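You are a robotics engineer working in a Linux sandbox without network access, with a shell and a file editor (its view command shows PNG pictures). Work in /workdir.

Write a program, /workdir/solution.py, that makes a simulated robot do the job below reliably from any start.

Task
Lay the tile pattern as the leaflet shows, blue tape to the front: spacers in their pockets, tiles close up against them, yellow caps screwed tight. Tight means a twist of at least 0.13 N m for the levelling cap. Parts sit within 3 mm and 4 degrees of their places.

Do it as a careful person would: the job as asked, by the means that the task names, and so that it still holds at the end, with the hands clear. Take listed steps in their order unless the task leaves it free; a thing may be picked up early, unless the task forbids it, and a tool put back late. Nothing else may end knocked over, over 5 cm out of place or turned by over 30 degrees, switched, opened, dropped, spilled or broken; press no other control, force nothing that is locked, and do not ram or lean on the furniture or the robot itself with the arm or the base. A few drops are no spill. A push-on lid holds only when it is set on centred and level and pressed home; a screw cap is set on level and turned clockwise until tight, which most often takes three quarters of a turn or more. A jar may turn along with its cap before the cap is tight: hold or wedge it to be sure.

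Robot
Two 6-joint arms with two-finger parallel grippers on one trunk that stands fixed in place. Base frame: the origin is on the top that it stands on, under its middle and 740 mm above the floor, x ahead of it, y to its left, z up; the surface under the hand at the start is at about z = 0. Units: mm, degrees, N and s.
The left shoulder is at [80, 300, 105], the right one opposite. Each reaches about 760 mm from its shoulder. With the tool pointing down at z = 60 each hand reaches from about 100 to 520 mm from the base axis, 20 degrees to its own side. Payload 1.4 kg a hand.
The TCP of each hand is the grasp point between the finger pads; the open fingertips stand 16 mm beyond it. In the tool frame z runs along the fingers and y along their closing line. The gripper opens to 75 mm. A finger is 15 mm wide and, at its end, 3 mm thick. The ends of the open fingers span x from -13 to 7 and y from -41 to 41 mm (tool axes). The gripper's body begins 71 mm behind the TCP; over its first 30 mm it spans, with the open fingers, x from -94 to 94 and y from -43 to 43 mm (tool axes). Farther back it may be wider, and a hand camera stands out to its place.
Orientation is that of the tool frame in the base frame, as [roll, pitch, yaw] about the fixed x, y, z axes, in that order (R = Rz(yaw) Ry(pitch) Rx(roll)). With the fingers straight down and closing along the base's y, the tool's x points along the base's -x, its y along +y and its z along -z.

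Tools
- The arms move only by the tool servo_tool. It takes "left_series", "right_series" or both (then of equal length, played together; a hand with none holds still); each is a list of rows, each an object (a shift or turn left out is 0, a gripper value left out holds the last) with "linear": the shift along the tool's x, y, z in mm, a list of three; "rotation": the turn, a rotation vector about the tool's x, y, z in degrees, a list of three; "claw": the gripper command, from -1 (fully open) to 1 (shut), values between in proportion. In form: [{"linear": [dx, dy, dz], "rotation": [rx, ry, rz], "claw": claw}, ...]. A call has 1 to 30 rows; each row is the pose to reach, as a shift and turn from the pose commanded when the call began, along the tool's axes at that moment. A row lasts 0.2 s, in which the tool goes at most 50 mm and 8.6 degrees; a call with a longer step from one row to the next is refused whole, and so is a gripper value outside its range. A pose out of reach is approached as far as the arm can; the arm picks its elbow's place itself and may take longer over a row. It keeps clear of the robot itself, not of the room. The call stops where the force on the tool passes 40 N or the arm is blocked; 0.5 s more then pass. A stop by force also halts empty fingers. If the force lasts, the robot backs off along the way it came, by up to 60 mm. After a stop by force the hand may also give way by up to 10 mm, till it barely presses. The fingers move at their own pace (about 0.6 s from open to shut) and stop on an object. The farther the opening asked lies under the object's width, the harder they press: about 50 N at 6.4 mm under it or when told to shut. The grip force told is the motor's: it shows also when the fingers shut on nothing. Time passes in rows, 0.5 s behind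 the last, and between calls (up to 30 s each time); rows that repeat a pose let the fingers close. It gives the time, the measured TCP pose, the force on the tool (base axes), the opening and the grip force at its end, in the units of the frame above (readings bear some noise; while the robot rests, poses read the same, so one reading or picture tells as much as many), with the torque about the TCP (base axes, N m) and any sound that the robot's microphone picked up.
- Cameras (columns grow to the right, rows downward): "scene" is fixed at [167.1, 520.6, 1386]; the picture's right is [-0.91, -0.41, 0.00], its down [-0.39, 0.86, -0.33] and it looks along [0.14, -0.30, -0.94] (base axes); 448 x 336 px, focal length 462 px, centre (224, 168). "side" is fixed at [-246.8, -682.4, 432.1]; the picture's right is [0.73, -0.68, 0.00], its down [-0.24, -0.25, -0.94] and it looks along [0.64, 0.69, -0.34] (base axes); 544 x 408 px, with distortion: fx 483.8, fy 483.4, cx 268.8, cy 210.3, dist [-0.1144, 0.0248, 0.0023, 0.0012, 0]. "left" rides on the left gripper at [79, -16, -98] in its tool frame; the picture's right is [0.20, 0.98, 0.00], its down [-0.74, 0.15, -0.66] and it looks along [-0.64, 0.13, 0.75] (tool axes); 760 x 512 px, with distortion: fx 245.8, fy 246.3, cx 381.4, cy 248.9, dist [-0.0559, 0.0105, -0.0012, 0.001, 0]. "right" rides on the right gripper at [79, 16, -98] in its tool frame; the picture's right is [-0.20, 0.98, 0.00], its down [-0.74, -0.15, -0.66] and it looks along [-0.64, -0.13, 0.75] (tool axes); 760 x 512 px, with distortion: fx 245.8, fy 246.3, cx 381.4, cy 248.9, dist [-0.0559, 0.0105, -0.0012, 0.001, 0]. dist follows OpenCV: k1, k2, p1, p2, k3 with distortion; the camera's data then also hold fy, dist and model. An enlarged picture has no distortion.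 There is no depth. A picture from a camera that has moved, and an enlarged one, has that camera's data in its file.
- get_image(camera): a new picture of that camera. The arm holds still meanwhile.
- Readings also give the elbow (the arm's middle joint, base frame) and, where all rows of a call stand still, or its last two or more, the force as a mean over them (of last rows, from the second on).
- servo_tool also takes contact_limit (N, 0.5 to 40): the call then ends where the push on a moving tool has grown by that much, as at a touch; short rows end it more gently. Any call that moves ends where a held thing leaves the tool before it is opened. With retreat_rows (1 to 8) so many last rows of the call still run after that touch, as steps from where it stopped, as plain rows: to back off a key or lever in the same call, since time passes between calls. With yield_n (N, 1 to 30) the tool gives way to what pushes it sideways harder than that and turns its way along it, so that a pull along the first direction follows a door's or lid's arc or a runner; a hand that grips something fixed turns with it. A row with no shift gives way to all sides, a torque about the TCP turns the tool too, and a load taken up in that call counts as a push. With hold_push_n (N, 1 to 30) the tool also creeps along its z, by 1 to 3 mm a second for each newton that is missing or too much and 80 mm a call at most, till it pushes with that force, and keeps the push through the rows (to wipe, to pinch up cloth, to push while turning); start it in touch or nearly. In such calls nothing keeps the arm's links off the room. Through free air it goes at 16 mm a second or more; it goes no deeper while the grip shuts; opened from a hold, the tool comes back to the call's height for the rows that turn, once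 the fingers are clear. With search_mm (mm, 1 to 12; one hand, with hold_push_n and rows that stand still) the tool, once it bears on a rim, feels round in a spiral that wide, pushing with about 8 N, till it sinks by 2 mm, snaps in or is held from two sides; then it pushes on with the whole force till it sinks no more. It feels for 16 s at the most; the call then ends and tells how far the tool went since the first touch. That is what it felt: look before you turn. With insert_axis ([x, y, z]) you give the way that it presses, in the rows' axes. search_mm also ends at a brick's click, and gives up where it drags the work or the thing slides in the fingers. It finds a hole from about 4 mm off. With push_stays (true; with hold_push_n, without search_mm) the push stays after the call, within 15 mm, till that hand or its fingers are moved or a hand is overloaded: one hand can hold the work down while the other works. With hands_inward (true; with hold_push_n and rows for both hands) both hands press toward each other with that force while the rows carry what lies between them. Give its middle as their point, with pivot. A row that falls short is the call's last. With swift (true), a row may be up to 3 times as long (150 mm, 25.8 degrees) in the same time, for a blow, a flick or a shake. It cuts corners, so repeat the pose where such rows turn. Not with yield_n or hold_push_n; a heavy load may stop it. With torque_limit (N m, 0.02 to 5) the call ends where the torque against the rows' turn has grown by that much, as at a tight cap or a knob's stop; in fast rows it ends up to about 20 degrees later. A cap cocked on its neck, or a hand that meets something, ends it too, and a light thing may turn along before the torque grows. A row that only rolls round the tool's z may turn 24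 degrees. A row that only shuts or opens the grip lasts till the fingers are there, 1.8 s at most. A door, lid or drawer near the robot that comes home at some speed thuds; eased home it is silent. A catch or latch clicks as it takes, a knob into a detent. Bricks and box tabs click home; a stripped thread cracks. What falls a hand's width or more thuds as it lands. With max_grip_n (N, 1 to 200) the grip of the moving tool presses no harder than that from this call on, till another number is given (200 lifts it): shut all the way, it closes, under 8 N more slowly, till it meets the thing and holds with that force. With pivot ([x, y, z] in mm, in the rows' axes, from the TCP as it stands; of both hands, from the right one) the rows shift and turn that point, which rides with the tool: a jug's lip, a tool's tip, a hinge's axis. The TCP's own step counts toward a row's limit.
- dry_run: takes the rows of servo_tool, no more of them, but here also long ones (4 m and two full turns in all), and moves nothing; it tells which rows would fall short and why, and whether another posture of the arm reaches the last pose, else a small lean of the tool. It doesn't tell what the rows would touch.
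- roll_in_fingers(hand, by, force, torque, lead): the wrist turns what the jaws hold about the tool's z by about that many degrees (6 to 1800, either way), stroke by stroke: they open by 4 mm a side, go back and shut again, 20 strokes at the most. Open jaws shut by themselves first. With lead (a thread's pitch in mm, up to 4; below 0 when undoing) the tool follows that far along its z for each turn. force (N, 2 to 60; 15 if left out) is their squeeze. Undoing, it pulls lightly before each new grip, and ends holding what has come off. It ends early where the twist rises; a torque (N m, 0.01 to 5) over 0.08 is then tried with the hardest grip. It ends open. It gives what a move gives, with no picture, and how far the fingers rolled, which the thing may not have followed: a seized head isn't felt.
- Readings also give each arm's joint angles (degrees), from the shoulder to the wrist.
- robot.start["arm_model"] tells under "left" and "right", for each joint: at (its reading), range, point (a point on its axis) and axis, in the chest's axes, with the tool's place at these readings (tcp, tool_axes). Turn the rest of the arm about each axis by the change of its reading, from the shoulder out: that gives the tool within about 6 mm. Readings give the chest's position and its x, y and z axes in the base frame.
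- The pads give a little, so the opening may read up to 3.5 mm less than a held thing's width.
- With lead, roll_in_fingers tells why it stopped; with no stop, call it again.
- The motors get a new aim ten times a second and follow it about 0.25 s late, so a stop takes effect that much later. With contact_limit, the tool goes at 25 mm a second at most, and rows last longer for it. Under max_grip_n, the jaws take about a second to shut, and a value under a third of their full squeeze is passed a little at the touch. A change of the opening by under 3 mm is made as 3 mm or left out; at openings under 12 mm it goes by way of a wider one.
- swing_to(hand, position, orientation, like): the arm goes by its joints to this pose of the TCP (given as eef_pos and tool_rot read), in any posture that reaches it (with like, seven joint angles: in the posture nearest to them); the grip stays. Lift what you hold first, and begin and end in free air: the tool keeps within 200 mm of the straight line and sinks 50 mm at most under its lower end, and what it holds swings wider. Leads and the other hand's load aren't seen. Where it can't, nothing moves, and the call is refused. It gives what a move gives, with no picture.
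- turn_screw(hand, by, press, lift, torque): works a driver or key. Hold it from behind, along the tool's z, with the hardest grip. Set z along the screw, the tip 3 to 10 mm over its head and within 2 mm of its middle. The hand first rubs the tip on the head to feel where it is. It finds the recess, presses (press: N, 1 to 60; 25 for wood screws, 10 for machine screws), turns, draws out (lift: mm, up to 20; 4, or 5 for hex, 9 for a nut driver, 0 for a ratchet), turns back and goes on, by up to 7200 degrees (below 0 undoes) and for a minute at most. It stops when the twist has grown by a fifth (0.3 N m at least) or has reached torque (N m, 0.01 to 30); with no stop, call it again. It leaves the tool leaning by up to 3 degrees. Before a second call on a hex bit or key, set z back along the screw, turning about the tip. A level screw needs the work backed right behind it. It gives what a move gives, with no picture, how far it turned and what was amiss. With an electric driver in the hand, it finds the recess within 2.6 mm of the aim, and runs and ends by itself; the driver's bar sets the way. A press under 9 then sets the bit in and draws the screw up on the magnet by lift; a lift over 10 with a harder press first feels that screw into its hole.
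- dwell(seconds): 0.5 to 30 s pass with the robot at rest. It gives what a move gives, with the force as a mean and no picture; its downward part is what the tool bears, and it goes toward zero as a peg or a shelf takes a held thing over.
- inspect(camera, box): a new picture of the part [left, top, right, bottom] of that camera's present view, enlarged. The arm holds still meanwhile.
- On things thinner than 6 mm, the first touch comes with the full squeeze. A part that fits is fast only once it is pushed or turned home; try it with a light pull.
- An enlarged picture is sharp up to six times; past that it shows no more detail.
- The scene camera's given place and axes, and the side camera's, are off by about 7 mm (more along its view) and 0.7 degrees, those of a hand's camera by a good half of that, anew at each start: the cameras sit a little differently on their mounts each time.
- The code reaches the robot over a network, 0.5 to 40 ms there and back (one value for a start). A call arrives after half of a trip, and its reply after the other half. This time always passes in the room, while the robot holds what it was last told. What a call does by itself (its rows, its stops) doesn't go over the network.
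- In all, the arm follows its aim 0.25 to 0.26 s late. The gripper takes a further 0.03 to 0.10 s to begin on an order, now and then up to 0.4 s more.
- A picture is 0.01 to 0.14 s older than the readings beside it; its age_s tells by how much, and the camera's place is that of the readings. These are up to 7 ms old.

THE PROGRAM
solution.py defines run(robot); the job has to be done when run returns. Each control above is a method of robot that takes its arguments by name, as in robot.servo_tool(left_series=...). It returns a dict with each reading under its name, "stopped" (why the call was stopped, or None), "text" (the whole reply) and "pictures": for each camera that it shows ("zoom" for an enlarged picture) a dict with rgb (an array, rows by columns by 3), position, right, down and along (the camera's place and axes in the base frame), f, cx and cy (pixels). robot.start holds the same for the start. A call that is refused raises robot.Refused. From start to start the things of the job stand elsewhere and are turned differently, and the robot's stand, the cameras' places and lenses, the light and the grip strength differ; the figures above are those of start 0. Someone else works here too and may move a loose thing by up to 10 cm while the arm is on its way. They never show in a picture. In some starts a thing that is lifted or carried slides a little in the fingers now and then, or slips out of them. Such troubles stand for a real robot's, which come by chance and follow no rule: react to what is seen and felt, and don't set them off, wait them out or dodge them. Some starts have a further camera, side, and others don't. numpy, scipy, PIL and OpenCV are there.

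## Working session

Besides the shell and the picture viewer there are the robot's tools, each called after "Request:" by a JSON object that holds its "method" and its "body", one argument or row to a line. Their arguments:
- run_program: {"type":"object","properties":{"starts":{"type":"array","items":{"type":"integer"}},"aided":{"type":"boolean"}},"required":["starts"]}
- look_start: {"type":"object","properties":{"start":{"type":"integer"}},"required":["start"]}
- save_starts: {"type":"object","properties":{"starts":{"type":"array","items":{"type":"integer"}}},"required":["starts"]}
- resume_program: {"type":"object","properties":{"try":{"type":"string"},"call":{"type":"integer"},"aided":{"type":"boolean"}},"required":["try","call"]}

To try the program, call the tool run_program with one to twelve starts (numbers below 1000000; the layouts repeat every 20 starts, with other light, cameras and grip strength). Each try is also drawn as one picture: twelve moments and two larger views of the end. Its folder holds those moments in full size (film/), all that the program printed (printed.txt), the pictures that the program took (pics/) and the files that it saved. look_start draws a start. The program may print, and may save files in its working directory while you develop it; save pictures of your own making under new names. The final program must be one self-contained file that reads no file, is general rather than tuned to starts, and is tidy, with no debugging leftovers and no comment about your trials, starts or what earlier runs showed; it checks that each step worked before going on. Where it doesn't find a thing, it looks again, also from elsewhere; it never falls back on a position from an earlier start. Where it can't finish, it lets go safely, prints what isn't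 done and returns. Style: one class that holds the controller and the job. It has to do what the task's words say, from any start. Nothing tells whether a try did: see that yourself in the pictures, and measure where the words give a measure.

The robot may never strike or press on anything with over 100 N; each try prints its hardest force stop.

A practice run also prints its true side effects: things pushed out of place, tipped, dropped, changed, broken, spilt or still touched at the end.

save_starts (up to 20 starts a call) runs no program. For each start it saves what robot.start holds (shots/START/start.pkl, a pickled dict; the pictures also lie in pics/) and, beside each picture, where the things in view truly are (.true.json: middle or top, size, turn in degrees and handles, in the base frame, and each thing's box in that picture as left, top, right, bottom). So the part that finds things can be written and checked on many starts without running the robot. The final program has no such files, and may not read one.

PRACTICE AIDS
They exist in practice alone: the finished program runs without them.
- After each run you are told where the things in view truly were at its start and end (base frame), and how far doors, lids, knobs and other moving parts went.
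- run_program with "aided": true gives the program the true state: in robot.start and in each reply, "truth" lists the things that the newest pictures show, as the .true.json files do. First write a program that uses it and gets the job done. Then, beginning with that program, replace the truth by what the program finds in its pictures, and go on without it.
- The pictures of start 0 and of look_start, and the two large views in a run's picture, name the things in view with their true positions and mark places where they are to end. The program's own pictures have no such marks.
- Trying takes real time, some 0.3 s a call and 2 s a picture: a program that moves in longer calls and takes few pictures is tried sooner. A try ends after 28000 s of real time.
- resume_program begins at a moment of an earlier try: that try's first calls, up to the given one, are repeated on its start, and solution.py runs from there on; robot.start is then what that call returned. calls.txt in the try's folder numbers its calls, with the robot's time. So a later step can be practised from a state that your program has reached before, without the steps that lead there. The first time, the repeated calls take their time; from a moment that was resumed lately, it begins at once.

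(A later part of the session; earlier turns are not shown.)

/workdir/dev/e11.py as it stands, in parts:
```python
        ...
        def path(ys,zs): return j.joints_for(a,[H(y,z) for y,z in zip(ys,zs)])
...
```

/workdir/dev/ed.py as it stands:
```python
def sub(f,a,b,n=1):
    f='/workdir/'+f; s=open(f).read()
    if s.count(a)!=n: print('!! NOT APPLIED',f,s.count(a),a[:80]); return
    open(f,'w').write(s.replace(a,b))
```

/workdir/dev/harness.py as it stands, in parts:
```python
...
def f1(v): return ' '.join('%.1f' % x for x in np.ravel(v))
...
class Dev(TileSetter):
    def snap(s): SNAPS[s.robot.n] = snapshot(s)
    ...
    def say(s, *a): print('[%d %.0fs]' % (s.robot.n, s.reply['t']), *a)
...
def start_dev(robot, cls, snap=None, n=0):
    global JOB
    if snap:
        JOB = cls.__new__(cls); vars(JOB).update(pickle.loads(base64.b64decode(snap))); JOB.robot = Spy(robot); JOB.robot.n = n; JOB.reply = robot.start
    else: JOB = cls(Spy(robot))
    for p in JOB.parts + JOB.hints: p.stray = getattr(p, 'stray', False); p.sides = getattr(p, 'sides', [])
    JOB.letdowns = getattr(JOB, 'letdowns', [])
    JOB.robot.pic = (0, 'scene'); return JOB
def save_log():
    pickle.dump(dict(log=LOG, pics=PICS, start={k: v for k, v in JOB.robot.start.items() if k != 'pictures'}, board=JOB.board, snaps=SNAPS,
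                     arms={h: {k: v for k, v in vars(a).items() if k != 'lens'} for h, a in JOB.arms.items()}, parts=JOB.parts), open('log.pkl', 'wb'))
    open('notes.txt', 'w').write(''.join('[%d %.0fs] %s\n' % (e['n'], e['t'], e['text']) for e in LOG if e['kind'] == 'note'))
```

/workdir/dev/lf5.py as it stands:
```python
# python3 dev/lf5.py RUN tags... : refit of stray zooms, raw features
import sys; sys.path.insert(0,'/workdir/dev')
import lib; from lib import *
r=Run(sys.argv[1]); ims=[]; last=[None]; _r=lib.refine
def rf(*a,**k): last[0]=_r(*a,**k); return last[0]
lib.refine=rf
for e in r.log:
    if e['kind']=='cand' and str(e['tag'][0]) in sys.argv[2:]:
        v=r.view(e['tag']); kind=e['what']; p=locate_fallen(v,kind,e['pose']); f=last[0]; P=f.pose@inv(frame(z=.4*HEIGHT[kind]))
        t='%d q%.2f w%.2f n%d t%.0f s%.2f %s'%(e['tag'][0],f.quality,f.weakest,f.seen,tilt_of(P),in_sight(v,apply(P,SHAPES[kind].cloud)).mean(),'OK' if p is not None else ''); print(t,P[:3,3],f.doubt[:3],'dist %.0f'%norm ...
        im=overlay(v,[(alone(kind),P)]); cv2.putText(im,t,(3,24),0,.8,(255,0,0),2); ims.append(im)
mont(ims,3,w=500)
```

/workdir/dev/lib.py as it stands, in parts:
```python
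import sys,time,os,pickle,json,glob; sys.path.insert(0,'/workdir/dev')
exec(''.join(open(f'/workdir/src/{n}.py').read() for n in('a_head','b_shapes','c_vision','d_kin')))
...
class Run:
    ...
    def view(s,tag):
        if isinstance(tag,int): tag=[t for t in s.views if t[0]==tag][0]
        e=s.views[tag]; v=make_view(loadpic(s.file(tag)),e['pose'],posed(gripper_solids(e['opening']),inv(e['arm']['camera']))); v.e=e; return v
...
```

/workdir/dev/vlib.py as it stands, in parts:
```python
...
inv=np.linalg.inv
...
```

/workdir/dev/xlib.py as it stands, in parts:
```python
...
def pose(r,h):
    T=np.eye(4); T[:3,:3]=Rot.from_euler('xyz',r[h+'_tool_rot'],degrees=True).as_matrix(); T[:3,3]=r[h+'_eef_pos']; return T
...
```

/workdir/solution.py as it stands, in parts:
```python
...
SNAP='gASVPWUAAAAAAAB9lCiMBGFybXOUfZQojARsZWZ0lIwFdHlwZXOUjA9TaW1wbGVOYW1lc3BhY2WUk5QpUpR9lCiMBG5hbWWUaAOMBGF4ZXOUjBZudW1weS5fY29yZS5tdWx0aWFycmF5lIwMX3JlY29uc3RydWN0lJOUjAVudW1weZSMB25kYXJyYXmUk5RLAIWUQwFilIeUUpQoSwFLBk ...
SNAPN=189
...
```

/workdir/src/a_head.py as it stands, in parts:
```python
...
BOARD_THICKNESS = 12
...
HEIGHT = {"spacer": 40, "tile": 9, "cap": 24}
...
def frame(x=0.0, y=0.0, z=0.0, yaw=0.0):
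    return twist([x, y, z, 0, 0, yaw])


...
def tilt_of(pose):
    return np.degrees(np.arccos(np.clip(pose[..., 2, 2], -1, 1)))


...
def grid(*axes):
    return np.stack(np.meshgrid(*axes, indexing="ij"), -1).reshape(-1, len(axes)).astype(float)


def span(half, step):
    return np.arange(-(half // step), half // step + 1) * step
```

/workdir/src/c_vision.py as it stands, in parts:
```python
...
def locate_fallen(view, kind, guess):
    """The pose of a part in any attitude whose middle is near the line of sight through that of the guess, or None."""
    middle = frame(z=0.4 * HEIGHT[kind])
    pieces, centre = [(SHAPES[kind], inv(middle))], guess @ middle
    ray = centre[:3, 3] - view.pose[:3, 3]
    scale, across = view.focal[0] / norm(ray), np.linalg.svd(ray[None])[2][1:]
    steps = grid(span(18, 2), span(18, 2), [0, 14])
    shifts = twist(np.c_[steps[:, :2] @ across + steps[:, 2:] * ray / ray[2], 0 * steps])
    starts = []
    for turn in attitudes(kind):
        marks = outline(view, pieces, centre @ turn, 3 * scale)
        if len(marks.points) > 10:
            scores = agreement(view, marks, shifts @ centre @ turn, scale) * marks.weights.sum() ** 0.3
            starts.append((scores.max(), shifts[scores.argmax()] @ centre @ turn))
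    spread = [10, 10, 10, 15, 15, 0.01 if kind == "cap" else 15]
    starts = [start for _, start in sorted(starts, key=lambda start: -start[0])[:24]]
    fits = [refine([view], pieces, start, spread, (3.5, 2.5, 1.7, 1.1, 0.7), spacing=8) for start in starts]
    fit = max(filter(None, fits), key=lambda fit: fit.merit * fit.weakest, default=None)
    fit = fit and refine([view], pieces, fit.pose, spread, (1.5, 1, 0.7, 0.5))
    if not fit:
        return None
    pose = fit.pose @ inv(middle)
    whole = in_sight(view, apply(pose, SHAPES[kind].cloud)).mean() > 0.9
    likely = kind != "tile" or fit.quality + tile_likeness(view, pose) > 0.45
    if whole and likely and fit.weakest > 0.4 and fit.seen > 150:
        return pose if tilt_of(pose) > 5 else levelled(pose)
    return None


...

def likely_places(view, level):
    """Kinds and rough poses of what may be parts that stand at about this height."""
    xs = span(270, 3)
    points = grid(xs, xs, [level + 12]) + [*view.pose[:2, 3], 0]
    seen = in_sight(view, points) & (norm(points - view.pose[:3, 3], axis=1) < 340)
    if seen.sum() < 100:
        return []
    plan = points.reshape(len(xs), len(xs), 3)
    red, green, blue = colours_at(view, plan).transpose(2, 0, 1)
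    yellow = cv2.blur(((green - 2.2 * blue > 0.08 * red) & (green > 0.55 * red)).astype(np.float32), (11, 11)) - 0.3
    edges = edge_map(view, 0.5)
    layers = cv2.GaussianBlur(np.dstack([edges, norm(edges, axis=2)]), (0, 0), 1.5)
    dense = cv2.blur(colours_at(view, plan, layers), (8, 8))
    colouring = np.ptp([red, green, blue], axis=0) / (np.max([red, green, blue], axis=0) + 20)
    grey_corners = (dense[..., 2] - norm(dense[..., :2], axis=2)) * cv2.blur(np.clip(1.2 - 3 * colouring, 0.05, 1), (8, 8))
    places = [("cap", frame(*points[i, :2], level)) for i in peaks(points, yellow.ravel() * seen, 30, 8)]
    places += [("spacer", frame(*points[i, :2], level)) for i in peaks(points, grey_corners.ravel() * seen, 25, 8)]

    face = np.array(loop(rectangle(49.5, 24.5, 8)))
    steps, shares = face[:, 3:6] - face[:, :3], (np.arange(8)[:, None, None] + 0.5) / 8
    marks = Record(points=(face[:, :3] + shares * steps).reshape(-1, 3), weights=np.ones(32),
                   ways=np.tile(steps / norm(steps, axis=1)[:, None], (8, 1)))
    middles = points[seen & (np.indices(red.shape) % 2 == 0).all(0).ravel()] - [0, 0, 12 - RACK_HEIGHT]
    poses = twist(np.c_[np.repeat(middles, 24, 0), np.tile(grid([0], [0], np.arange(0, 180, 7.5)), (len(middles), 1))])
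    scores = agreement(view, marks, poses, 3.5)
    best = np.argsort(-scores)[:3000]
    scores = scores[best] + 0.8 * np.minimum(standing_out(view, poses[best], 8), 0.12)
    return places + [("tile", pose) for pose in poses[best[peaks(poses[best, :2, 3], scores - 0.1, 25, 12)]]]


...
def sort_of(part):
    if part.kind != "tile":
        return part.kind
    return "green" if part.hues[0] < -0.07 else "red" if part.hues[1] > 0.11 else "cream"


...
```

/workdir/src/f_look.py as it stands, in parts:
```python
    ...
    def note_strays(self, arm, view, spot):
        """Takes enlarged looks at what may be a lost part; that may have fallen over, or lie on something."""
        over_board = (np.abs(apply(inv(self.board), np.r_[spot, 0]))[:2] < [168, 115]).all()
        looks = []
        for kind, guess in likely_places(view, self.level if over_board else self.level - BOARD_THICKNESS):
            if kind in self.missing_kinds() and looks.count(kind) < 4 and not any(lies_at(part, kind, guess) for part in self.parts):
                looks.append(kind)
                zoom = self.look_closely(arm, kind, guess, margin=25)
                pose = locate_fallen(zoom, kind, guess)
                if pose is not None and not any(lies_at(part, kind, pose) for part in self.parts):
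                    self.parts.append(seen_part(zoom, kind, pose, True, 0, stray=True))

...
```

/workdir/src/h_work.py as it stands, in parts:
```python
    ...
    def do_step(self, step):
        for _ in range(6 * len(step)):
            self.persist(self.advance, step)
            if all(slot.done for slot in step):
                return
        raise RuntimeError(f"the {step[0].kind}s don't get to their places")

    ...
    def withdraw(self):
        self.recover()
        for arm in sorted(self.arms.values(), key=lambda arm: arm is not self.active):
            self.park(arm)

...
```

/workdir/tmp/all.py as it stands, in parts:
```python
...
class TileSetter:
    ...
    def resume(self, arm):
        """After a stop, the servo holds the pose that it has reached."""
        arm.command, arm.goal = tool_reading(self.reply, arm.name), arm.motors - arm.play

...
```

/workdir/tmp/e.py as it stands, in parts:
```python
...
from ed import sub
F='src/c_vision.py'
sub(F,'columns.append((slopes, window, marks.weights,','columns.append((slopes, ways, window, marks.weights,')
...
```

View /workdir/tmp/a.png

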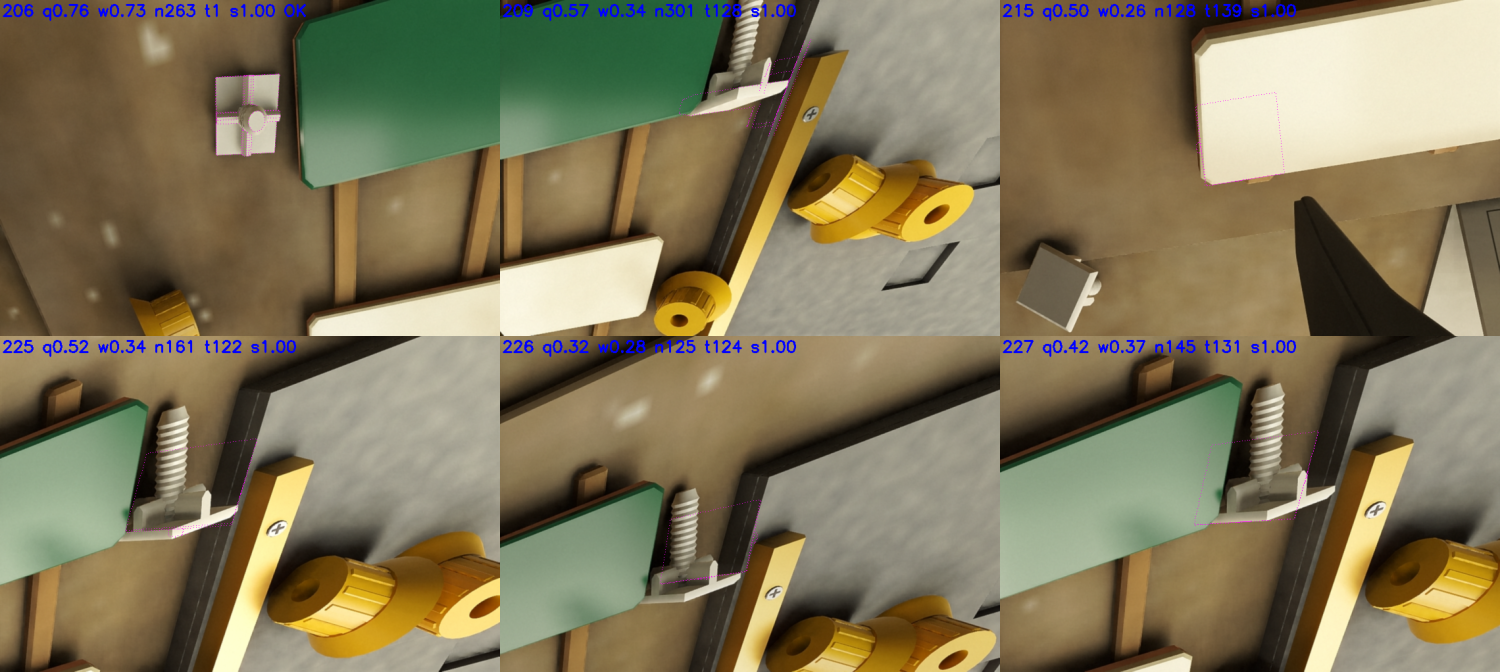

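```bash
cd /workdir; cat > dev/lf6.py <<'E'
# python3 dev/lf6.py 0|1 kind RUNS : refit all; then lf6.py show kind
import sys; sys.path.insert(0,'/workdir/dev')
import lib; from lib import *
kind=sys.argv[2]
if sys.argv[1]=='show':
    O=sum((pickle.load(open('/workdir/tmp/lg%d.pkl'%k,'rb')) for k in(0,1)),[]); print(len(O),'cpu %.1f'%np.mean([o.cpu for o in O]))
    for run in sorted({o.run for o in O}):
        G=[]
        for o in O:
            if o.run!=run or o.f is None or o.f.weakest<.3: continue
            P=o.f.pose@inv(frame(z=.4*HEIGHT[kind])); m=o.f.pose[:3,3]; g=next((g for g in G if norm(g[0][:2]-m[:2])<14),None)
            if g is None: g=(m,[]); G.append(g)
            g[1].append('%d:t%.0f z%.0f w%.0f n%d%s'%(o.tag[0],tilt_of(P),m[2],100*o.f.weakest,o.f.seen,'*' if o.p is not None else ''))
        for m,L in G:
            if any('*' in l for l in L) and all(':t0' in l or ':t1 ' in l or ':t2 ' in l or ':t3 ' in l for l in L): print(run,m[:2].round(),'upright',sum('*' in l for l in L),'/',len(L))
            else: print(run,m[:2].round(),' '.join(L))
    sys.exit()
last=[None]; _r=lib.refine; out=[]
def rf(*a,**k): last[0]=_r(*a,**k); return last[0]
lib.refine=rf
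for run in sys.argv[3:]:
    r=Run(run); C=[e for e in r.log if e['kind']=='cand' and e['what']==kind]
    for e in C[int(sys.argv[1])::2]:
        v=r.view(e['tag']); t=time.process_time(); last[0]=None; p=locate_fallen(v,kind,e['pose']); out.append(Record(run=run,tag=e['tag'],f=last[0],p=p,cpu=time.process_time()-t))
pickle.dump(out,open('/workdir/tmp/lg%s.pkl'%sys.argv[1],'wb'))
E
cat > dev/lf6.sh <<'E'
cd /workdir; export OMP_NUM_THREADS=1 OPENBLAS_NUM_THREADS=1; python3 dev/lf6.py 0 "$@" & python3 dev/lf6.py 1 "$@"; wait; python3 dev/lf6.py show $1
E
python3 - <<'E'
import sys; sys.path.insert(0,'/workdir/dev')
from ed import sub
sub('src/c_vision.py','''        if len(marks.points) > 10:
            scores''','''        if len(marks.points) > 10 and (kind == "cap" or (centre @ turn)[:3, 2] @ ray < 0.5 * norm(ray)):
            scores''')
sub('src/c_vision.py','''    fit = max(filter(None, fits), key=lambda fit: fit.merit * fit.weakest, default=None)
''','''    fit = max((fit for fit in fits if fit and tilt_of(fit.pose) < 120), key=lambda fit: fit.merit * fit.weakest, default=None)
''')
E
time sh dev/lf6.sh spacer 023_start5 024_start2 025_start7 026_start5
```

```text
133 cpu 1.6
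023_start5 [ 268. -284.] upright 3 / 3
023_start5 [331. -13.] 251:t60 z36 w33 n255
023_start5 [ 279. -152.] 200:t107 z23 w56 n246* 223:t109 z56 w31 n218 239:t108 z25 w46 n302* 252:t107 z25 w56 n214*
023_start5 [344. -27.] 211:t117 z28 w32 n234
023_start5 [ 412. -290.] upright 4 / 4
024_start2 [ 332. -285.] upright 3 / 4
024_start2 [ 309. -151.] 200:t107 z26 w57 n231* 222:t107 z25 w59 n203* 240:t107 z25 w52 n280*
024_start2 [363. -34.] 208:t6 z41 w36 n310 223:t1 z46 w49 n124 265:t0 z43 w58 n256* 197:t0 z44 w75 n255* 207:t6 z41 w37 n317 251:t0 z43 w69 n315*
024_start2 [ 480. -148.] 210:t0 z31 w77 n296* 221:t0 z32 w66 n281* 232:t0 z31 w67 n312* 267:t5 z26 w47 n237* 231:t0 z31 w67 n304* 266:t0 z31 w67 n239*
024_start2 [ 545. -177.] 234:t43 z45 w33 n275
024_start2 [ 468. -135.] 220:t61 z51 w31 n299
024_start2 [427. -85.] 233:t61 z32 w34 n236
025_start7 [ 382. -213.] upright 6 / 6
025_start7 [ 184. -358.] 226:t84 z18 w43 n189* 241:t84 z19 w51 n236*
025_start7 [ 367. -214.] 245:t32 z49 w44 n19
025_start7 [ 571. -134.] 267:t102 z47 w31 n99
025_start7 [ 473. -125.] 204:t81 z31 w38 n67
025_start7 [ 484. -276.] 211:t55 z30 w35 n229 223:t0 z32 w58 n219*
025_start7 [ 295. -225.] 242:t86 z33 w46 n277* 244:t86 z33 w44 n273* 255:t86 z35 w43 n292*
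026_start5 [ 266. -284.] upright 1 / 1
026_start5 [ 278. -151.] 209:t108 z24 w44 n190 225:t108 z25 w49 n291*
real	1m49.356s
user	3m31.606s
sys	0m0.702s
```

```bash
cd /workdir; python3 - <<'E'
import sys; sys.path.insert(0,'/workdir/dev')
from ed import sub
sub('src/c_vision.py','''def likely_places(view, level):
    """Kinds and rough poses of what may be parts that stand at about this height."""
    xs = span(270, 3)
    points = grid(xs, xs, [level + 12]) + [*view.pose[:2, 3], 0]
''','''def likely_places(view, level, middle, reach):
    """Kinds and rough poses of what may be parts that stand at about this height, within reach of the middle."""
    xs = span(reach, 3)
    points = grid(xs, xs, [level + 12]) + [*middle, 0]
''')
sub('src/c_vision.py','likely_places(view, level):\n        turns','likely_places(view, level, view.pose[:2, 3], 270):\n        turns')
sub('src/f_look.py','self.level if over_board else self.level - BOARD_THICKNESS):','self.level if over_board else self.level - BOARD_THICKNESS, spot, 105):')
E
cat > dev/e13.py <<'E'
class D2(Dev):
    def take(s, part, route):
        super().take(part, route)
        if not hasattr(route, 'release') and part.kind in s.kinds and not getattr(s, 'just', False) and s.rng.random() < s.chance:
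            s.drop = s.rng.uniform(.4, .92); s.just = True
    def finish(s, slot): s.just = False; super().finish(slot)
    def recover(s):
        held = [a.held for a in s.arms.values() if a.held]; super().recover()
        if held: s.say('  lost/put', sort_of(held[0]), f1(held[0].pose[:3, 3]), 'on board', f1((inv(s.board) @ held[0].pose)[:2, 3])); s.snap()
def run(robot):
    j=start_dev(robot,D2,SNAP,SNAPN); j.rng=np.random.default_rng(SEED); j.kinds=KINDS; j.chance=CHANCE; j.drop=getattr(j,'drop',None)
    try:
        for step in j.steps[:LAST]:
            if not all(s.done for s in step): j.do_step(step)
        j.withdraw(); j.say('end')
    except Exception: print(traceback.format_exc()[-300:])
    finally: save_log()
E
cat > dev/drop.sh <<'E'
# sh dev/drop.sh RUN CALL SEED "kinds" CHANCE LAST
cd /workdir; (echo "SEED=$3; KINDS='$4'.split(); CHANCE=$5; LAST=$6"; cat dev/e13.py) > tmp/e13.py; sh dev/resume.sh $1 $2 tmp/e13.py
E
grep -n "bring" runs/022_start305/notes.txt | cut -c1-100 | head -20; sh dev/drop.sh 022_start305 64 1 "tile" 1 4
```

```text
16:[70 143s] bring spacer 335.0 -312.0 right cost 0 lean 0 to 52.0 -27.0 -4.0 
24:[84 166s] bring spacer 255.0 -311.7 right cost 0 lean 0 to 52.0 27.0 -4.0 
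32:[99 193s] bring spacer 414.2 -311.2 right cost 7 lean 0 to -52.0 -27.0 -4.0 
40:[114 223s] bring spacer 493.7 -313.0 right cost 20 lean 20 to -52.0 27.0 -4.0 
49:[136 257s] bring green 471.8 297.7 left cost 2 lean 0 to -104.0 0.0 0.0 
58:[152 290s] bring red 261.6 425.9 left cost 16 lean 16 to 104.0 0.0 0.0 
67:[168 322s] bring cream 471.0 429.9 left cost 0 lean 0 to 0.0 0.0 0.0 
76:[190 362s] bring green 264.2 295.8 left cost 0 lean 0 to -104.0 59.0 0.0 
88:[220 414s] bring cream 478.4 -216.5 right cost 2 lean 0 to 104.0 59.0 0.0 
100:[252 469s] bring red 366.8 427.9 left cost 6 lean 4 to 0.0 59.0 0.0 
112:[283 523s] bring red 369.0 297.4 left cost 0 lean 0 to -104.0 -59.0 0.0 
124:[311 571s] bring cream 374.6 -217.3 right cost 2 lean 0 to 104.0 -59.0 0.0 
136:[341 622s] bring green 268.9 -217.5 right cost 0 lean 0 to 0.0 -59.0 0.0 
148:[368 674s] bring cap 335.9 -374.4 right cost 0 lean 0 to 52.0 -27.0 19.1 
171:[449 829s] bring cap 241.3 -393.2 right cost 4 lean 0 to 52.0 27.0 19.1 
194:[538 993s] bring cap 414.5 -375.3 right cost 16 lean 16 to -52.0 -27.0 19.1 
216:[617 1144s] bring cap 492.2 -383.4 right cost 27 lean 20 to -52.0 27.0 19.1 
snaps [70, 84, 99, 114, 136, 152, 168, 190, 206, 220, 235, 252, 267, 283, 298, 311, 329, 341, 356, 368, 382, 449, 466, 538, 553, 617, 634]
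-rw-r--r-- 1 agent agent 95261 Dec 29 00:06 solution.pyTraceback (most recent call last):
  File "<stdin>", line 3, in <module>
KeyError: 64
```

```bash
cd /workdir; sh dev/drop.sh 022_start305 136 1 "tile" 1 4 | tail -1
```

```text
-rw-r--r-- 1 agent agent 125067 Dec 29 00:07 solution.py
```

Request:
{"method": "resume_program", "body": {
  "try": "022_start305",
  "call": 136
}}

```text
start 305: the program ran to its end; ended at 4397 s after 1302 calls; force stops 0; side effects: none; picture: runs/027_start305/film.png
truly, at the start (base frame, mm): backer board middle [370.0, 40.0, 23.0], turned -90.0 degrees; glazed tile middle [370.0, 425.0, 23.0], turned -90.0 degrees; glazed tile middle [265.0, 295.0, 23.0], turned -90.0 degrees; glazed tile middle [370.0, -215.0, 23.0], turned -90.0 degrees; glazed tile middle [475.0, 295.0, 23.0], turned -90.0 degrees; glazed tile middle [475.0, -215.0, 23.0], turned -90.0 degrees; glazed tile middle [265.0, 425.0, 23.0], turned -90.0 degrees; glazed tile middle [265.0, -215.0, 23.0], turned -90.0 degrees; glazed tile middle [370.0, 295.0, 23.0], turned -90.0 degrees; glazed tile middle [475.0, 425.0, 23.0], turned -90.0 degrees; levelling spacer middle [250.0, -310.0, 32.0], turned -90.0 degrees; levelling spacer middle [330.0, -310.0, 32.0], turned -90.0 degrees; levelling spacer middle [410.0, -310.0, 32.0], turned -90.0 degrees; levelling spacer middle [490.0, -310.0, 32.0], turned -90.0 degrees; levelling cap middle [235.0, -391.0, 24.0], turned -148.0 degrees; levelling cap middle [330.0, -372.0, 24.0], turned -90.0 degrees
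truly, at the end (base frame, mm): backer board middle [370.0, 40.0, 23.0], turned -90.0 degrees; glazed tile middle [369.0, -63.0, 29.0], turned 90.0 degrees; glazed tile middle [425.0, 144.0, 29.0], turned -90.0 degrees; glazed tile middle [423.0, -64.0, 29.0], turned -91.0 degrees; glazed tile middle [371.0, 145.0, 29.0], turned 90.0 degrees; glazed tile middle [432.0, -161.0, 30.0], turned -31.0 degrees; glazed tile middle [336.0, 130.0, 38.0], turned 160.0 degrees; glazed tile middle [265.0, -215.0, 23.0], turned -90.0 degrees; glazed tile middle [403.0, 150.0, 43.0], turned 142.0 degrees; glazed tile middle [370.0, 41.0, 29.0], turned -90.0 degrees; levelling spacer middle [397.0, -11.0, 41.0], turned 179.0 degrees; levelling spacer middle [343.0, -11.0, 41.0], turned 180.0 degrees; levelling spacer middle [343.0, 93.0, 41.0], turned -180.0 degrees; levelling spacer middle [398.0, 93.0, 41.0], turned -91.0 degrees; levelling cap middle [235.0, -391.0, 24.0], turned -148.0 degrees; levelling cap middle [330.0, -372.0, 24.0], turned -90.0 degrees
[144 281s] SETBACK the held thing left the tool (test)
[144 281s]   lost/put green 368.4 143.9 88.2 on board -104.0 0.2
[147 284s] strays after 1 zooms | green 364.6 192.2 34.8 yaw 155 tilt 11
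[172 338s] SETBACK the held thing left the tool (test)
[172 338s]   lost/put red 371.7 -62.0 79.3 on board 103.2 -1.2
[241 579s] strays after 1 zooms | red 353.9 127.0 36.0 yaw 140 tilt 0
[283 654s] SETBACK the tile does not go down
[287 664s]   lost/put cream 471.3 429.7 34.6 on board -389.4 105.9
[331 746s] SETBACK the tile does not go down
[336 758s]   lost/put cream 471.1 431.8 36.6 on board -391.0 106.6
[339 768s] SETBACK the tile is not where it was
[342 774s] strays after 1 zooms | cream 469.5 431.1 22.7 yaw 91 tilt 0
[384 858s] SETBACK the tile does not go down
[389 871s]   lost/put cream 468.8 432.0 34.7 on board -389.3 104.6
[411 927s] SETBACK the held thing left the tool (test)
[411 927s]   lost/put red 378.2 131.0 90.4 on board -89.2 10.8
[431 977s] strays after 4 zooms | cream 338.0 129.5 35.2 yaw 163 tilt 9
[508 1263s] strays after 1 zooms | red 373.4 191.7 36.3 yaw 167 tilt 0
[531 1317s] SETBACK the held thing left the tool (test)
[531 1317s]   lost/put green 371.4 211.6 89.8 on board -171.0 4.2
[534 1319s] strays after 1 zooms | green 347.7 243.1 30.2 yaw 163 tilt 12
[577 1432s] SETBACK the held thing left the tool (test)
[577 1432s]   lost/put cream 425.7 -153.2 89.6 on board 194.9 52.0
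[623 1511s] SETBACK the held thing left the tool (test)
[623 1511s]   lost/put red 415.9 92.1 91.1 on board -52.1 46.5
[626 1514s] strays after 1 zooms | red 402.5 149.9 40.4 yaw 143 tilt 11
[626 1514s] SETBACK no tile can be brought to its place
[633 1526s] strays after 4 zooms | green 269.6 -217.7 20.6 yaw 91 tilt 0
[651 1585s] strays after 4 zooms | cream 341.8 -228.4 44.3 yaw 0 tilt 5
[663 1627s] strays after 4 zooms | cream 435.3 -161.1 27.5 yaw 149 tilt 14
[724 1850s] strays after 4 zooms | cream 335.5 128.1 36.5 yaw 161 tilt 0
[737 1898s] strays after 4 zooms | cream 403.4 148.7 41.8 yaw 143 tilt 12
ne 1566, in persist
    return action(*arguments)
  File "solution.py", line 1580, in advance
    self.take_stock(step)
    ~~~~~~~~~~~~~~~^^^^^^
  File "solution.py", line 1122, in take_stock
    raise LookupError(f"a {step[0].kind} is nowhere to be seen")
LookupError: a tile is nowhere to be seen
```

```bash
cd /workdir; grep -v "aim x\|  sight\|  check\|  lower" runs/027_start305/notes.txt | cut -c1-120 | awk '/survey/{n++; if(n>2) next} !/survey/{if(n>2) print "   ... " n " surveys"; n=0} {print}' | head -120
```

```text
[136 258s] bring green 471.8 297.7 left cost 2 lean 0 to -104.0 0.0 0.0 
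[141 271s]   took; seen off 1.2 -1.9 1.3 -0.0 0.2 1.2 width 49.2
[144 281s] DROP tile row 25 of 29 368.6 142.8 105.7
[144 281s] SETBACK the held thing left the tool (test)
[147 284s] survey 368.4 143.9 0 17 missing []
[147 284s] bring green 364.6 192.2 left cost 4 lean 0 to -104.0 0.0 0.0 
[152 298s]   took; seen off 0.3 0.2 1.0 -0.8 -0.1 -0.0 width 49.2
[164 316s]   done 0.0 -0.0 0.0 0.1 0.0
[164 316s] bring red 261.6 425.9 left cost 16 lean 16 to 104.0 0.0 0.0 
[169 329s]   took; seen off 2.6 0.0 1.8 0.5 -0.5 -0.1 width 49.0
[172 338s] DROP tile row 20 of 23 371.7 -59.2 97.5
[172 338s] SETBACK the held thing left the tool (test)
[179 347s] survey 371.7 -62.0 0 16 missing ['red']
[185 370s] survey 370.0 -98.5 0 16 missing ['red']
   ... 11 surveys
[241 579s] bring cream 471.0 429.9 left cost 5 lean 0 to 0.0 0.0 0.0 
[245 594s]   took; seen off 0.1 -0.4 -1.2 0.2 -1.3 0.1 width 49.2
[283 654s] SETBACK the tile does not go down
[287 664s] bring cream 471.3 429.7 left cost 16 lean 0 to 0.0 0.0 0.0 
[292 678s]   took; seen off -0.1 2.5 -11.9 -0.3 0.7 -0.0 width 49.2
[331 746s] SETBACK the tile does not go down
[336 758s] bring cream 471.1 431.8 left cost 20 lean 0 to 0.0 0.0 0.0 
[339 768s] SETBACK the tile is not where it was
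[342 774s] survey 471.1 431.8 0 17 missing []
[342 774s] bring cream 469.5 431.1 left cost 32 lean 0 to 0.0 0.0 0.0 
[346 789s]   took; seen off -0.6 -0.1 0.2 -0.2 -0.5 0.0 width 49.2
[384 858s] SETBACK the tile does not go down
[389 871s] bring cream 468.8 432.0 left cost 36 lean 0 to 0.0 0.0 0.0 
[394 886s]   took; seen off 6.4 0.6 -4.0 0.5 -0.2 -0.4 width 49.0
[404 901s]   done -0.3 0.2 0.0 -0.1 0.0
[404 901s] bring red 366.8 427.9 left cost 13 lean 12 to 104.0 0.0 0.0 
[409 921s]   took; seen off 0.9 0.0 0.2 -0.1 -0.7 -0.3 width 49.2
[411 927s] DROP tile row 14 of 24 376.8 132.1 108.1
[411 927s] SETBACK the held thing left the tool (test)
[417 929s] survey 370.0 41.5 0 16 missing ['red']
[424 952s] survey 370.0 -98.5 0 16 missing ['red']
   ... 15 surveys
[508 1263s] bring red 373.4 191.7 left cost 57 lean 12 to 104.0 0.0 0.0 
[513 1277s]   took; seen off -0.1 0.3 -0.0 -0.6 -0.0 0.1 width 49.2
[524 1294s]   done -0.0 -0.2 0.0 0.1 0.0
[524 1294s] bring green 264.2 295.8 left cost 10 lean 0 to -104.0 59.0 0.0 
[529 1310s]   took; seen off 1.3 -1.1 0.1 -0.5 -0.7 -0.1 width 49.2
[531 1317s] DROP tile row 18 of 30 372.1 210.6 105.6
[531 1317s] SETBACK the held thing left the tool (test)
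[534 1319s] survey 371.4 211.6 0 19 missing []
[534 1319s] bring green 347.7 243.1 left cost 54 lean 0 to -104.0 59.0 0.0 
[538 1333s]   took; seen off -0.4 -0.1 0.7 -1.1 0.4 0.0 width 49.2
[570 1409s]   done 0.1 -0.0 0.0 0.0 0.0
[570 1409s] bring cream 478.6 -215.4 right cost 2 lean 0 to 104.0 59.0 0.0 
[575 1427s]   took; seen off -2.0 -0.7 -0.5 0.4 0.3 -0.2 width 49.2
[577 1432s] DROP tile row 13 of 32 425.6 -153.6 107.1
[577 1432s] SETBACK the held thing left the tool (test)
[577 1432s] bring cream 374.6 -217.4 right cost 4 lean 0 to 104.0 59.0 0.0 
[581 1443s]   took; seen off 1.0 0.0 -0.3 0.8 0.7 -0.0 width 49.2
[615 1487s]   done -0.2 -0.5 0.0 -0.5 0.0
[615 1487s] bring red 369.0 297.4 left cost 6 lean 4 to 0.0 59.0 0.0 
[620 1502s]   took; seen off -0.1 -1.0 -0.1 -0.2 0.2 -0.3 width 49.2
[623 1511s] DROP tile row 20 of 30 415.8 91.5 108.8
[623 1511s] SETBACK the held thing left the tool (test)
[626 1514s] survey 415.9 92.1 0 18 missing []
[626 1514s] SETBACK no tile can be brought to its place
[633 1526s] survey 268.3 -216.1 0 14 missing ['red', 'cream']
[639 1546s] survey 563.7 -110.6 0 15 missing ['red']
```

View /workdir/runs/027_start305/film.png

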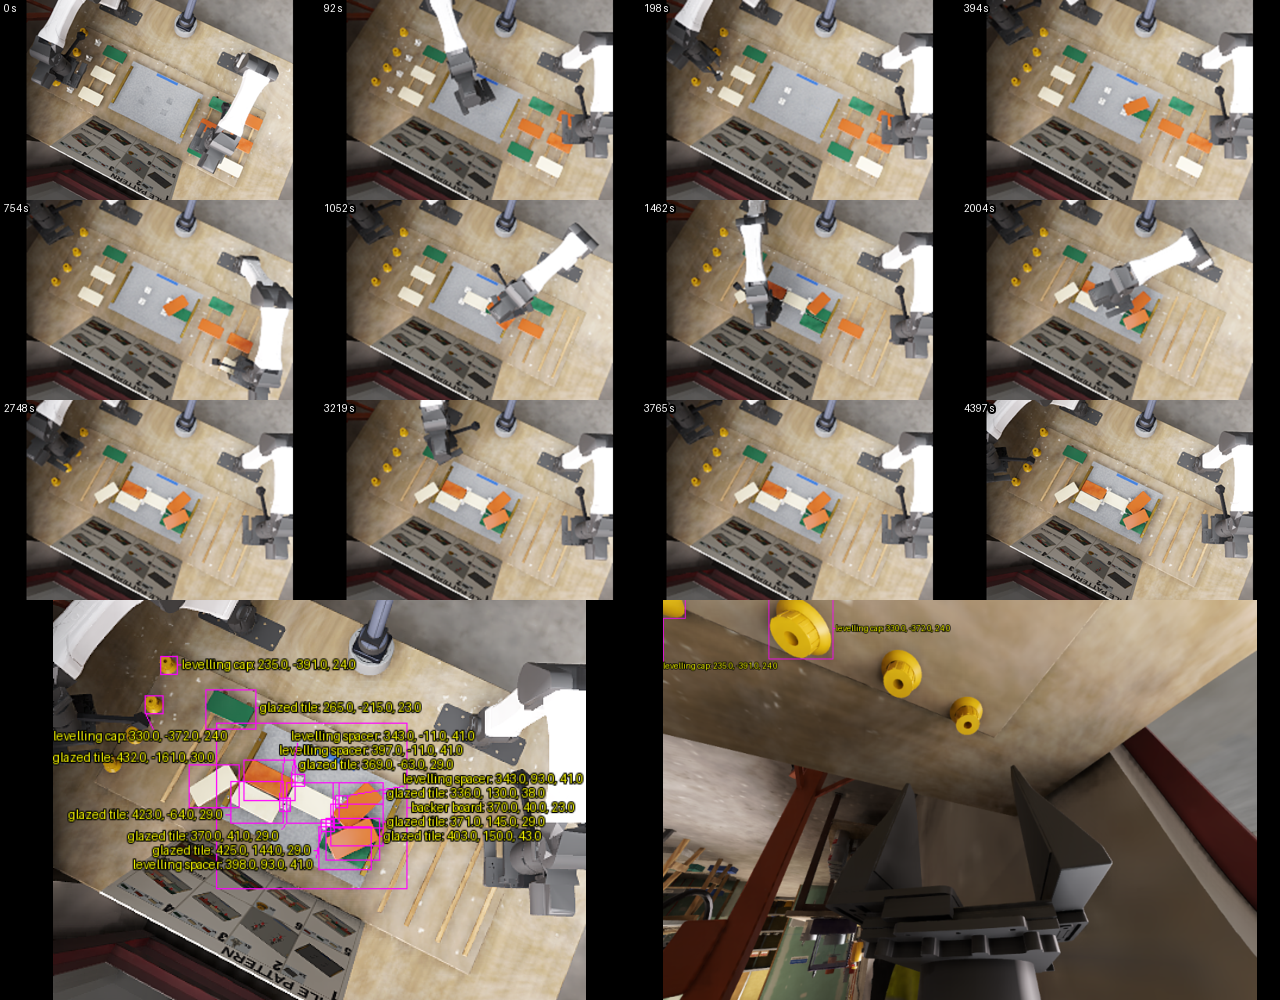

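```bash
cd /workdir; ls runs/027_start305/pics/*.png | wc -l; ls -l --time-style=full-iso runs/027_start305/pics/*.png | awk '{print $7}' | sort | sed -n '1p;100p;200p;300p;500p;700p;$p'; python3 - <<'E'
import sys; sys.path.insert(0,'/workdir/dev')
from lib import *
r=Run('027_start305'); C=[e for e in r.log if e['kind']=='cand']; print(len(C),'cpu',np.mean([e['cpu'] for e in C]))
for e in r.log:
    if e['kind']=='call' and (244<=e['n']<=256 or 280<=e['n']<=288): print(e['n'],e['r']['left_eef_pos'],e['r']['left_tool_rot'],e['r']['left_ft_force'],e['r']['left_gripper_width'])
    if e['kind']=='follow' and 283<e['n']<=288: print('   ',e['by'],e['after']['sag'])
print([(e['tag'][0]) for e in C if e['got'] is not None][:40])
E
grep -n "^\[2[4-8][0-9] " runs/027_start305/notes.txt | cut -c1-200
```

```text
857
00:00:00.000000000
00:00:00.000000000
00:00:00.000000000
00:00:00.000000000
00:00:00.000000000
00:00:00.000000000
00:00:00.000000000
618 cpu 4.226070876713593
244 [475.4, 426.1, 37.9] [179.4, -1.5, 91.0] [3.9, 0.1, 0.1] 75.0
245 [474.5, 427.3, 36.6] [179.6, -1.4, 91.1] [1.0, -0.8, 2.6] 49.2
246 [367.7, 39.6, 88.1] [-179.6, 0.0, 91.1] [1.3, -1.3, -0.1] 49.2
249 [371.2, 40.5, 82.8] [-179.9, 0.0, 91.1] [4.7, -3.6, 1.2] 49.2
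250 [370.1, 39.2, 82.3] [180.0, 0.0, 91.1] [2.2, -2.3, 1.0] 49.2
251 [370.9, 39.8, 71.8] [179.9, 0.2, 91.2] [2.7, -3.1, 0.5] 49.2
252 [369.6, 36.7, 51.2] [179.4, 0.5, 91.0] [2.3, -0.4, 8.1] 49.2
253 [371.7, 38.5, 60.2] [179.3, 0.4, 91.6] [-0.1, 0.1, -1.3] 49.2
254 [369.7, 38.1, 51.5] [179.1, 0.2, 90.6] [1.3, -3.3, 7.7] 49.2
255 [371.0, 40.7, 60.5] [179.7, 0.5, 90.8] [-1.9, 1.1, -1.7] 49.2
282 [371.8, 33.7, 51.7] [177.4, 25.0, 89.5] [-0.7, -0.7, 6.0] 49.2
283 [371.0, 30.6, 55.4] [-179.9, 23.1, 90.0] [-3.7, 2.7, -0.3] 49.2
284 [475.1, 424.8, 49.4] [179.9, -1.5, 91.0] [1.0, 0.0, -0.7] 49.2
    put_back [-0.01  0.02 -0.58  0.26  0.11  0.1 ]
285 [474.8, 425.4, 48.2] [179.7, -1.6, 91.1] [3.6, 0.1, 7.9] 49.2
    put_back [-0.08 -0.1  -0.5   0.18  0.09 -0.  ]
286 [472.1, 424.8, 48.7] [-179.8, -1.4, 91.1] [-1.2, 0.1, -0.6] 56.2
287 [475.0, 429.2, 68.6] [179.3, -1.7, 91.2] [-1.4, -1.2, -0.8] 56.2
    lift [-0.08 -0.1  -0.5   0.18  0.09 -0.  ]
288 [447.9, 418.7, 93.3] [179.5, 1.1, -132.2] [3.3, 1.2, 0.9] 75.0
[147, 185, 241, 342, 430, 508, 534, 626, 630, 648, 660, 721, 734, 1081, 1162, 1230]
31:[241 579s] survey 370.0 181.5 0 17 missing []
32:[241 579s] bring cream 471.0 429.9 left cost 5 lean 0 to 0.0 0.0 0.0 
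33:[244 593s]   aim x1 -0.6 1.2 -1.4 -0.1 -0.1 0.2
34:[245 594s]   took; seen off 0.1 -0.4 -1.2 0.2 -1.3 0.1 width 49.2
35:[248 599s]   sight q 0.73 0.72 inhand 0.5 0.1 -0.0 -0.3 0.1 0.0 | board 1.9 -0.5 -0.3 0.4 -0.3 -0.1 | off 1.8 1.4 43.3 0.5 -0.0 0.2 | F 1.3 -1.3 -0.1
36:[250 604s]   aim x2 0.1 -0.1 1.5 0.2 0.0 -0.0
37:[251 605s]   lower (39, 28, 4.5) calls 1 0.9 -0.6 27.0 0.1 0.1 0.1 F 2.7 -3.1 0.5
38:[257 611s]   sight q 0.48 0.53 inhand 1.1 0.2 1.3 0.6 -10.3 -0.4 | board -0.4 -1.0 0.2 -0.3 0.1 -0.0 | off 2.3 -1.6 17.1 0.2 -9.8 -0.6 | F -1.9 1.1 -1.7
39:[265 621s]   sight q 0.39 0.70 inhand 1.2 -0.2 1.4 -0.3 -9.9 0.3 | board 0.1 0.0 0.1 0.5 -0.2 0.4 | off 0.9 0.2 17.0 -0.3 -10.3 0.1 | F 3.8 -2.0 0.3
40:[273 634s]   sight q 0.68 0.67 inhand 0.1 0.2 0.1 0.3 -0.8 -0.3 | board -0.4 0.3 -0.4 -0.3 0.3 -0.3 | off -7.9 -2.7 15.1 0.6 -0.4 -0.4 | F -4.6 1.7 0.3
41:[281 648s]   sight q 0.64 0.64 inhand 0.2 -0.1 0.2 -0.1 -1.6 0.2 | board 1.2 -0.5 0.1 0.2 0.1 -0.2 | off -7.3 -2.2 15.2 0.3 -0.8 -0.2 | F -2.8 3.4 0.3
42:[283 654s]   lower (13, -4, 6.4) calls 32 -9.6 -3.1 15.0 0.4 0.7 -1.0 F -3.7 2.7 -0.3
43:[283 654s] SETBACK the tile does not go down
44:[287 664s] bring cream 471.3 429.7 left cost 16 lean 0 to 0.0 0.0 0.0 
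```

```bash
cd /workdir; python3 dev/lf5.py 027_start305 147 185 241 430 508 534 626 648 660 721 734 1081 1162 1230 342 | cut -c1-150; sed -i 's/mont(ims,3,w=500)/mont(ims,3 if len(ims)<7 else 5,w=500 if len(ims)<7 else 310)/' dev/lf5.py; python3 dev/lf5.py 027_start305 147 185 241 430 508 534 626 648 660 721 734 1081 1162 1230 342 >/dev/null
```

```text
147 q0.67 w0.63 n340 t11 s1.00 OK [364.58 192.2   34.77] [0.09 0.05 0.26] dist 220 like -0.02
185 q0.78 w0.76 n390 t0 s1.00 OK [ 478.64 -214.23   20.43] [0.04 0.16 0.16] dist 294 like 0.08
241 q0.74 w0.69 n421 t1 s0.97 OK [353.89 126.99  36.  ] [0.11 0.04 0.22] dist 230 like 0.00
342 q0.75 w0.61 n384 t1 s1.00 OK [469.5  431.13  22.68] [0.05 0.13 0.24] dist 232 like 0.07
430 q0.69 w0.58 n445 t9 s1.00 OK [337.97 129.5   35.2 ] [0.12 0.07 0.27] dist 252 like 0.06
508 q0.73 w0.71 n367 t1 s1.00 OK [373.4  191.72  36.28] [0.09 0.04 0.22] dist 222 like -0.00
534 q0.59 w0.52 n270 t12 s1.00 OK [347.67 243.06  30.18] [0.06 0.06 0.28] dist 220 like 0.06
626 q0.70 w0.59 n422 t11 s1.00 OK [402.54 149.91  40.4 ] [0.07 0.15 0.3 ] dist 204 like -0.04
648 q0.66 w0.62 n466 t5 s1.00 OK [ 341.81 -228.45   44.33] [0.02 0.04 0.27] dist 205 like -0.11
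660 q0.80 w0.77 n397 t14 s0.91 OK [ 435.27 -161.11   27.52] [0.03 0.09 0.17] dist 276 like 0.08
721 q0.66 w0.55 n442 t0 s1.00 OK [335.47 128.1   36.47] [0.15 0.08 0.25] dist 249 like 0.09
734 q0.73 w0.71 n448 t12 s1.00 OK [403.43 148.73  41.75] [0.05 0.04 0.2 ] dist 212 like 0.05
1081 q0.69 w0.54 n513 t61 s0.96 OK [ 565.09 -110.21   32.54] [0.02 0.04 0.16] dist 273 like -0.15
1162 q0.82 w0.76 n403 t11 s0.98 OK [402.77 149.42  40.66] [0.15 0.19 0.3 ] dist 230 like 0.03
1230 q0.68 w0.57 n463 t1 s1.00 OK [426.07 -61.74  22.39] [0.14 0.02 0.18] dist 232 like 0.07
```

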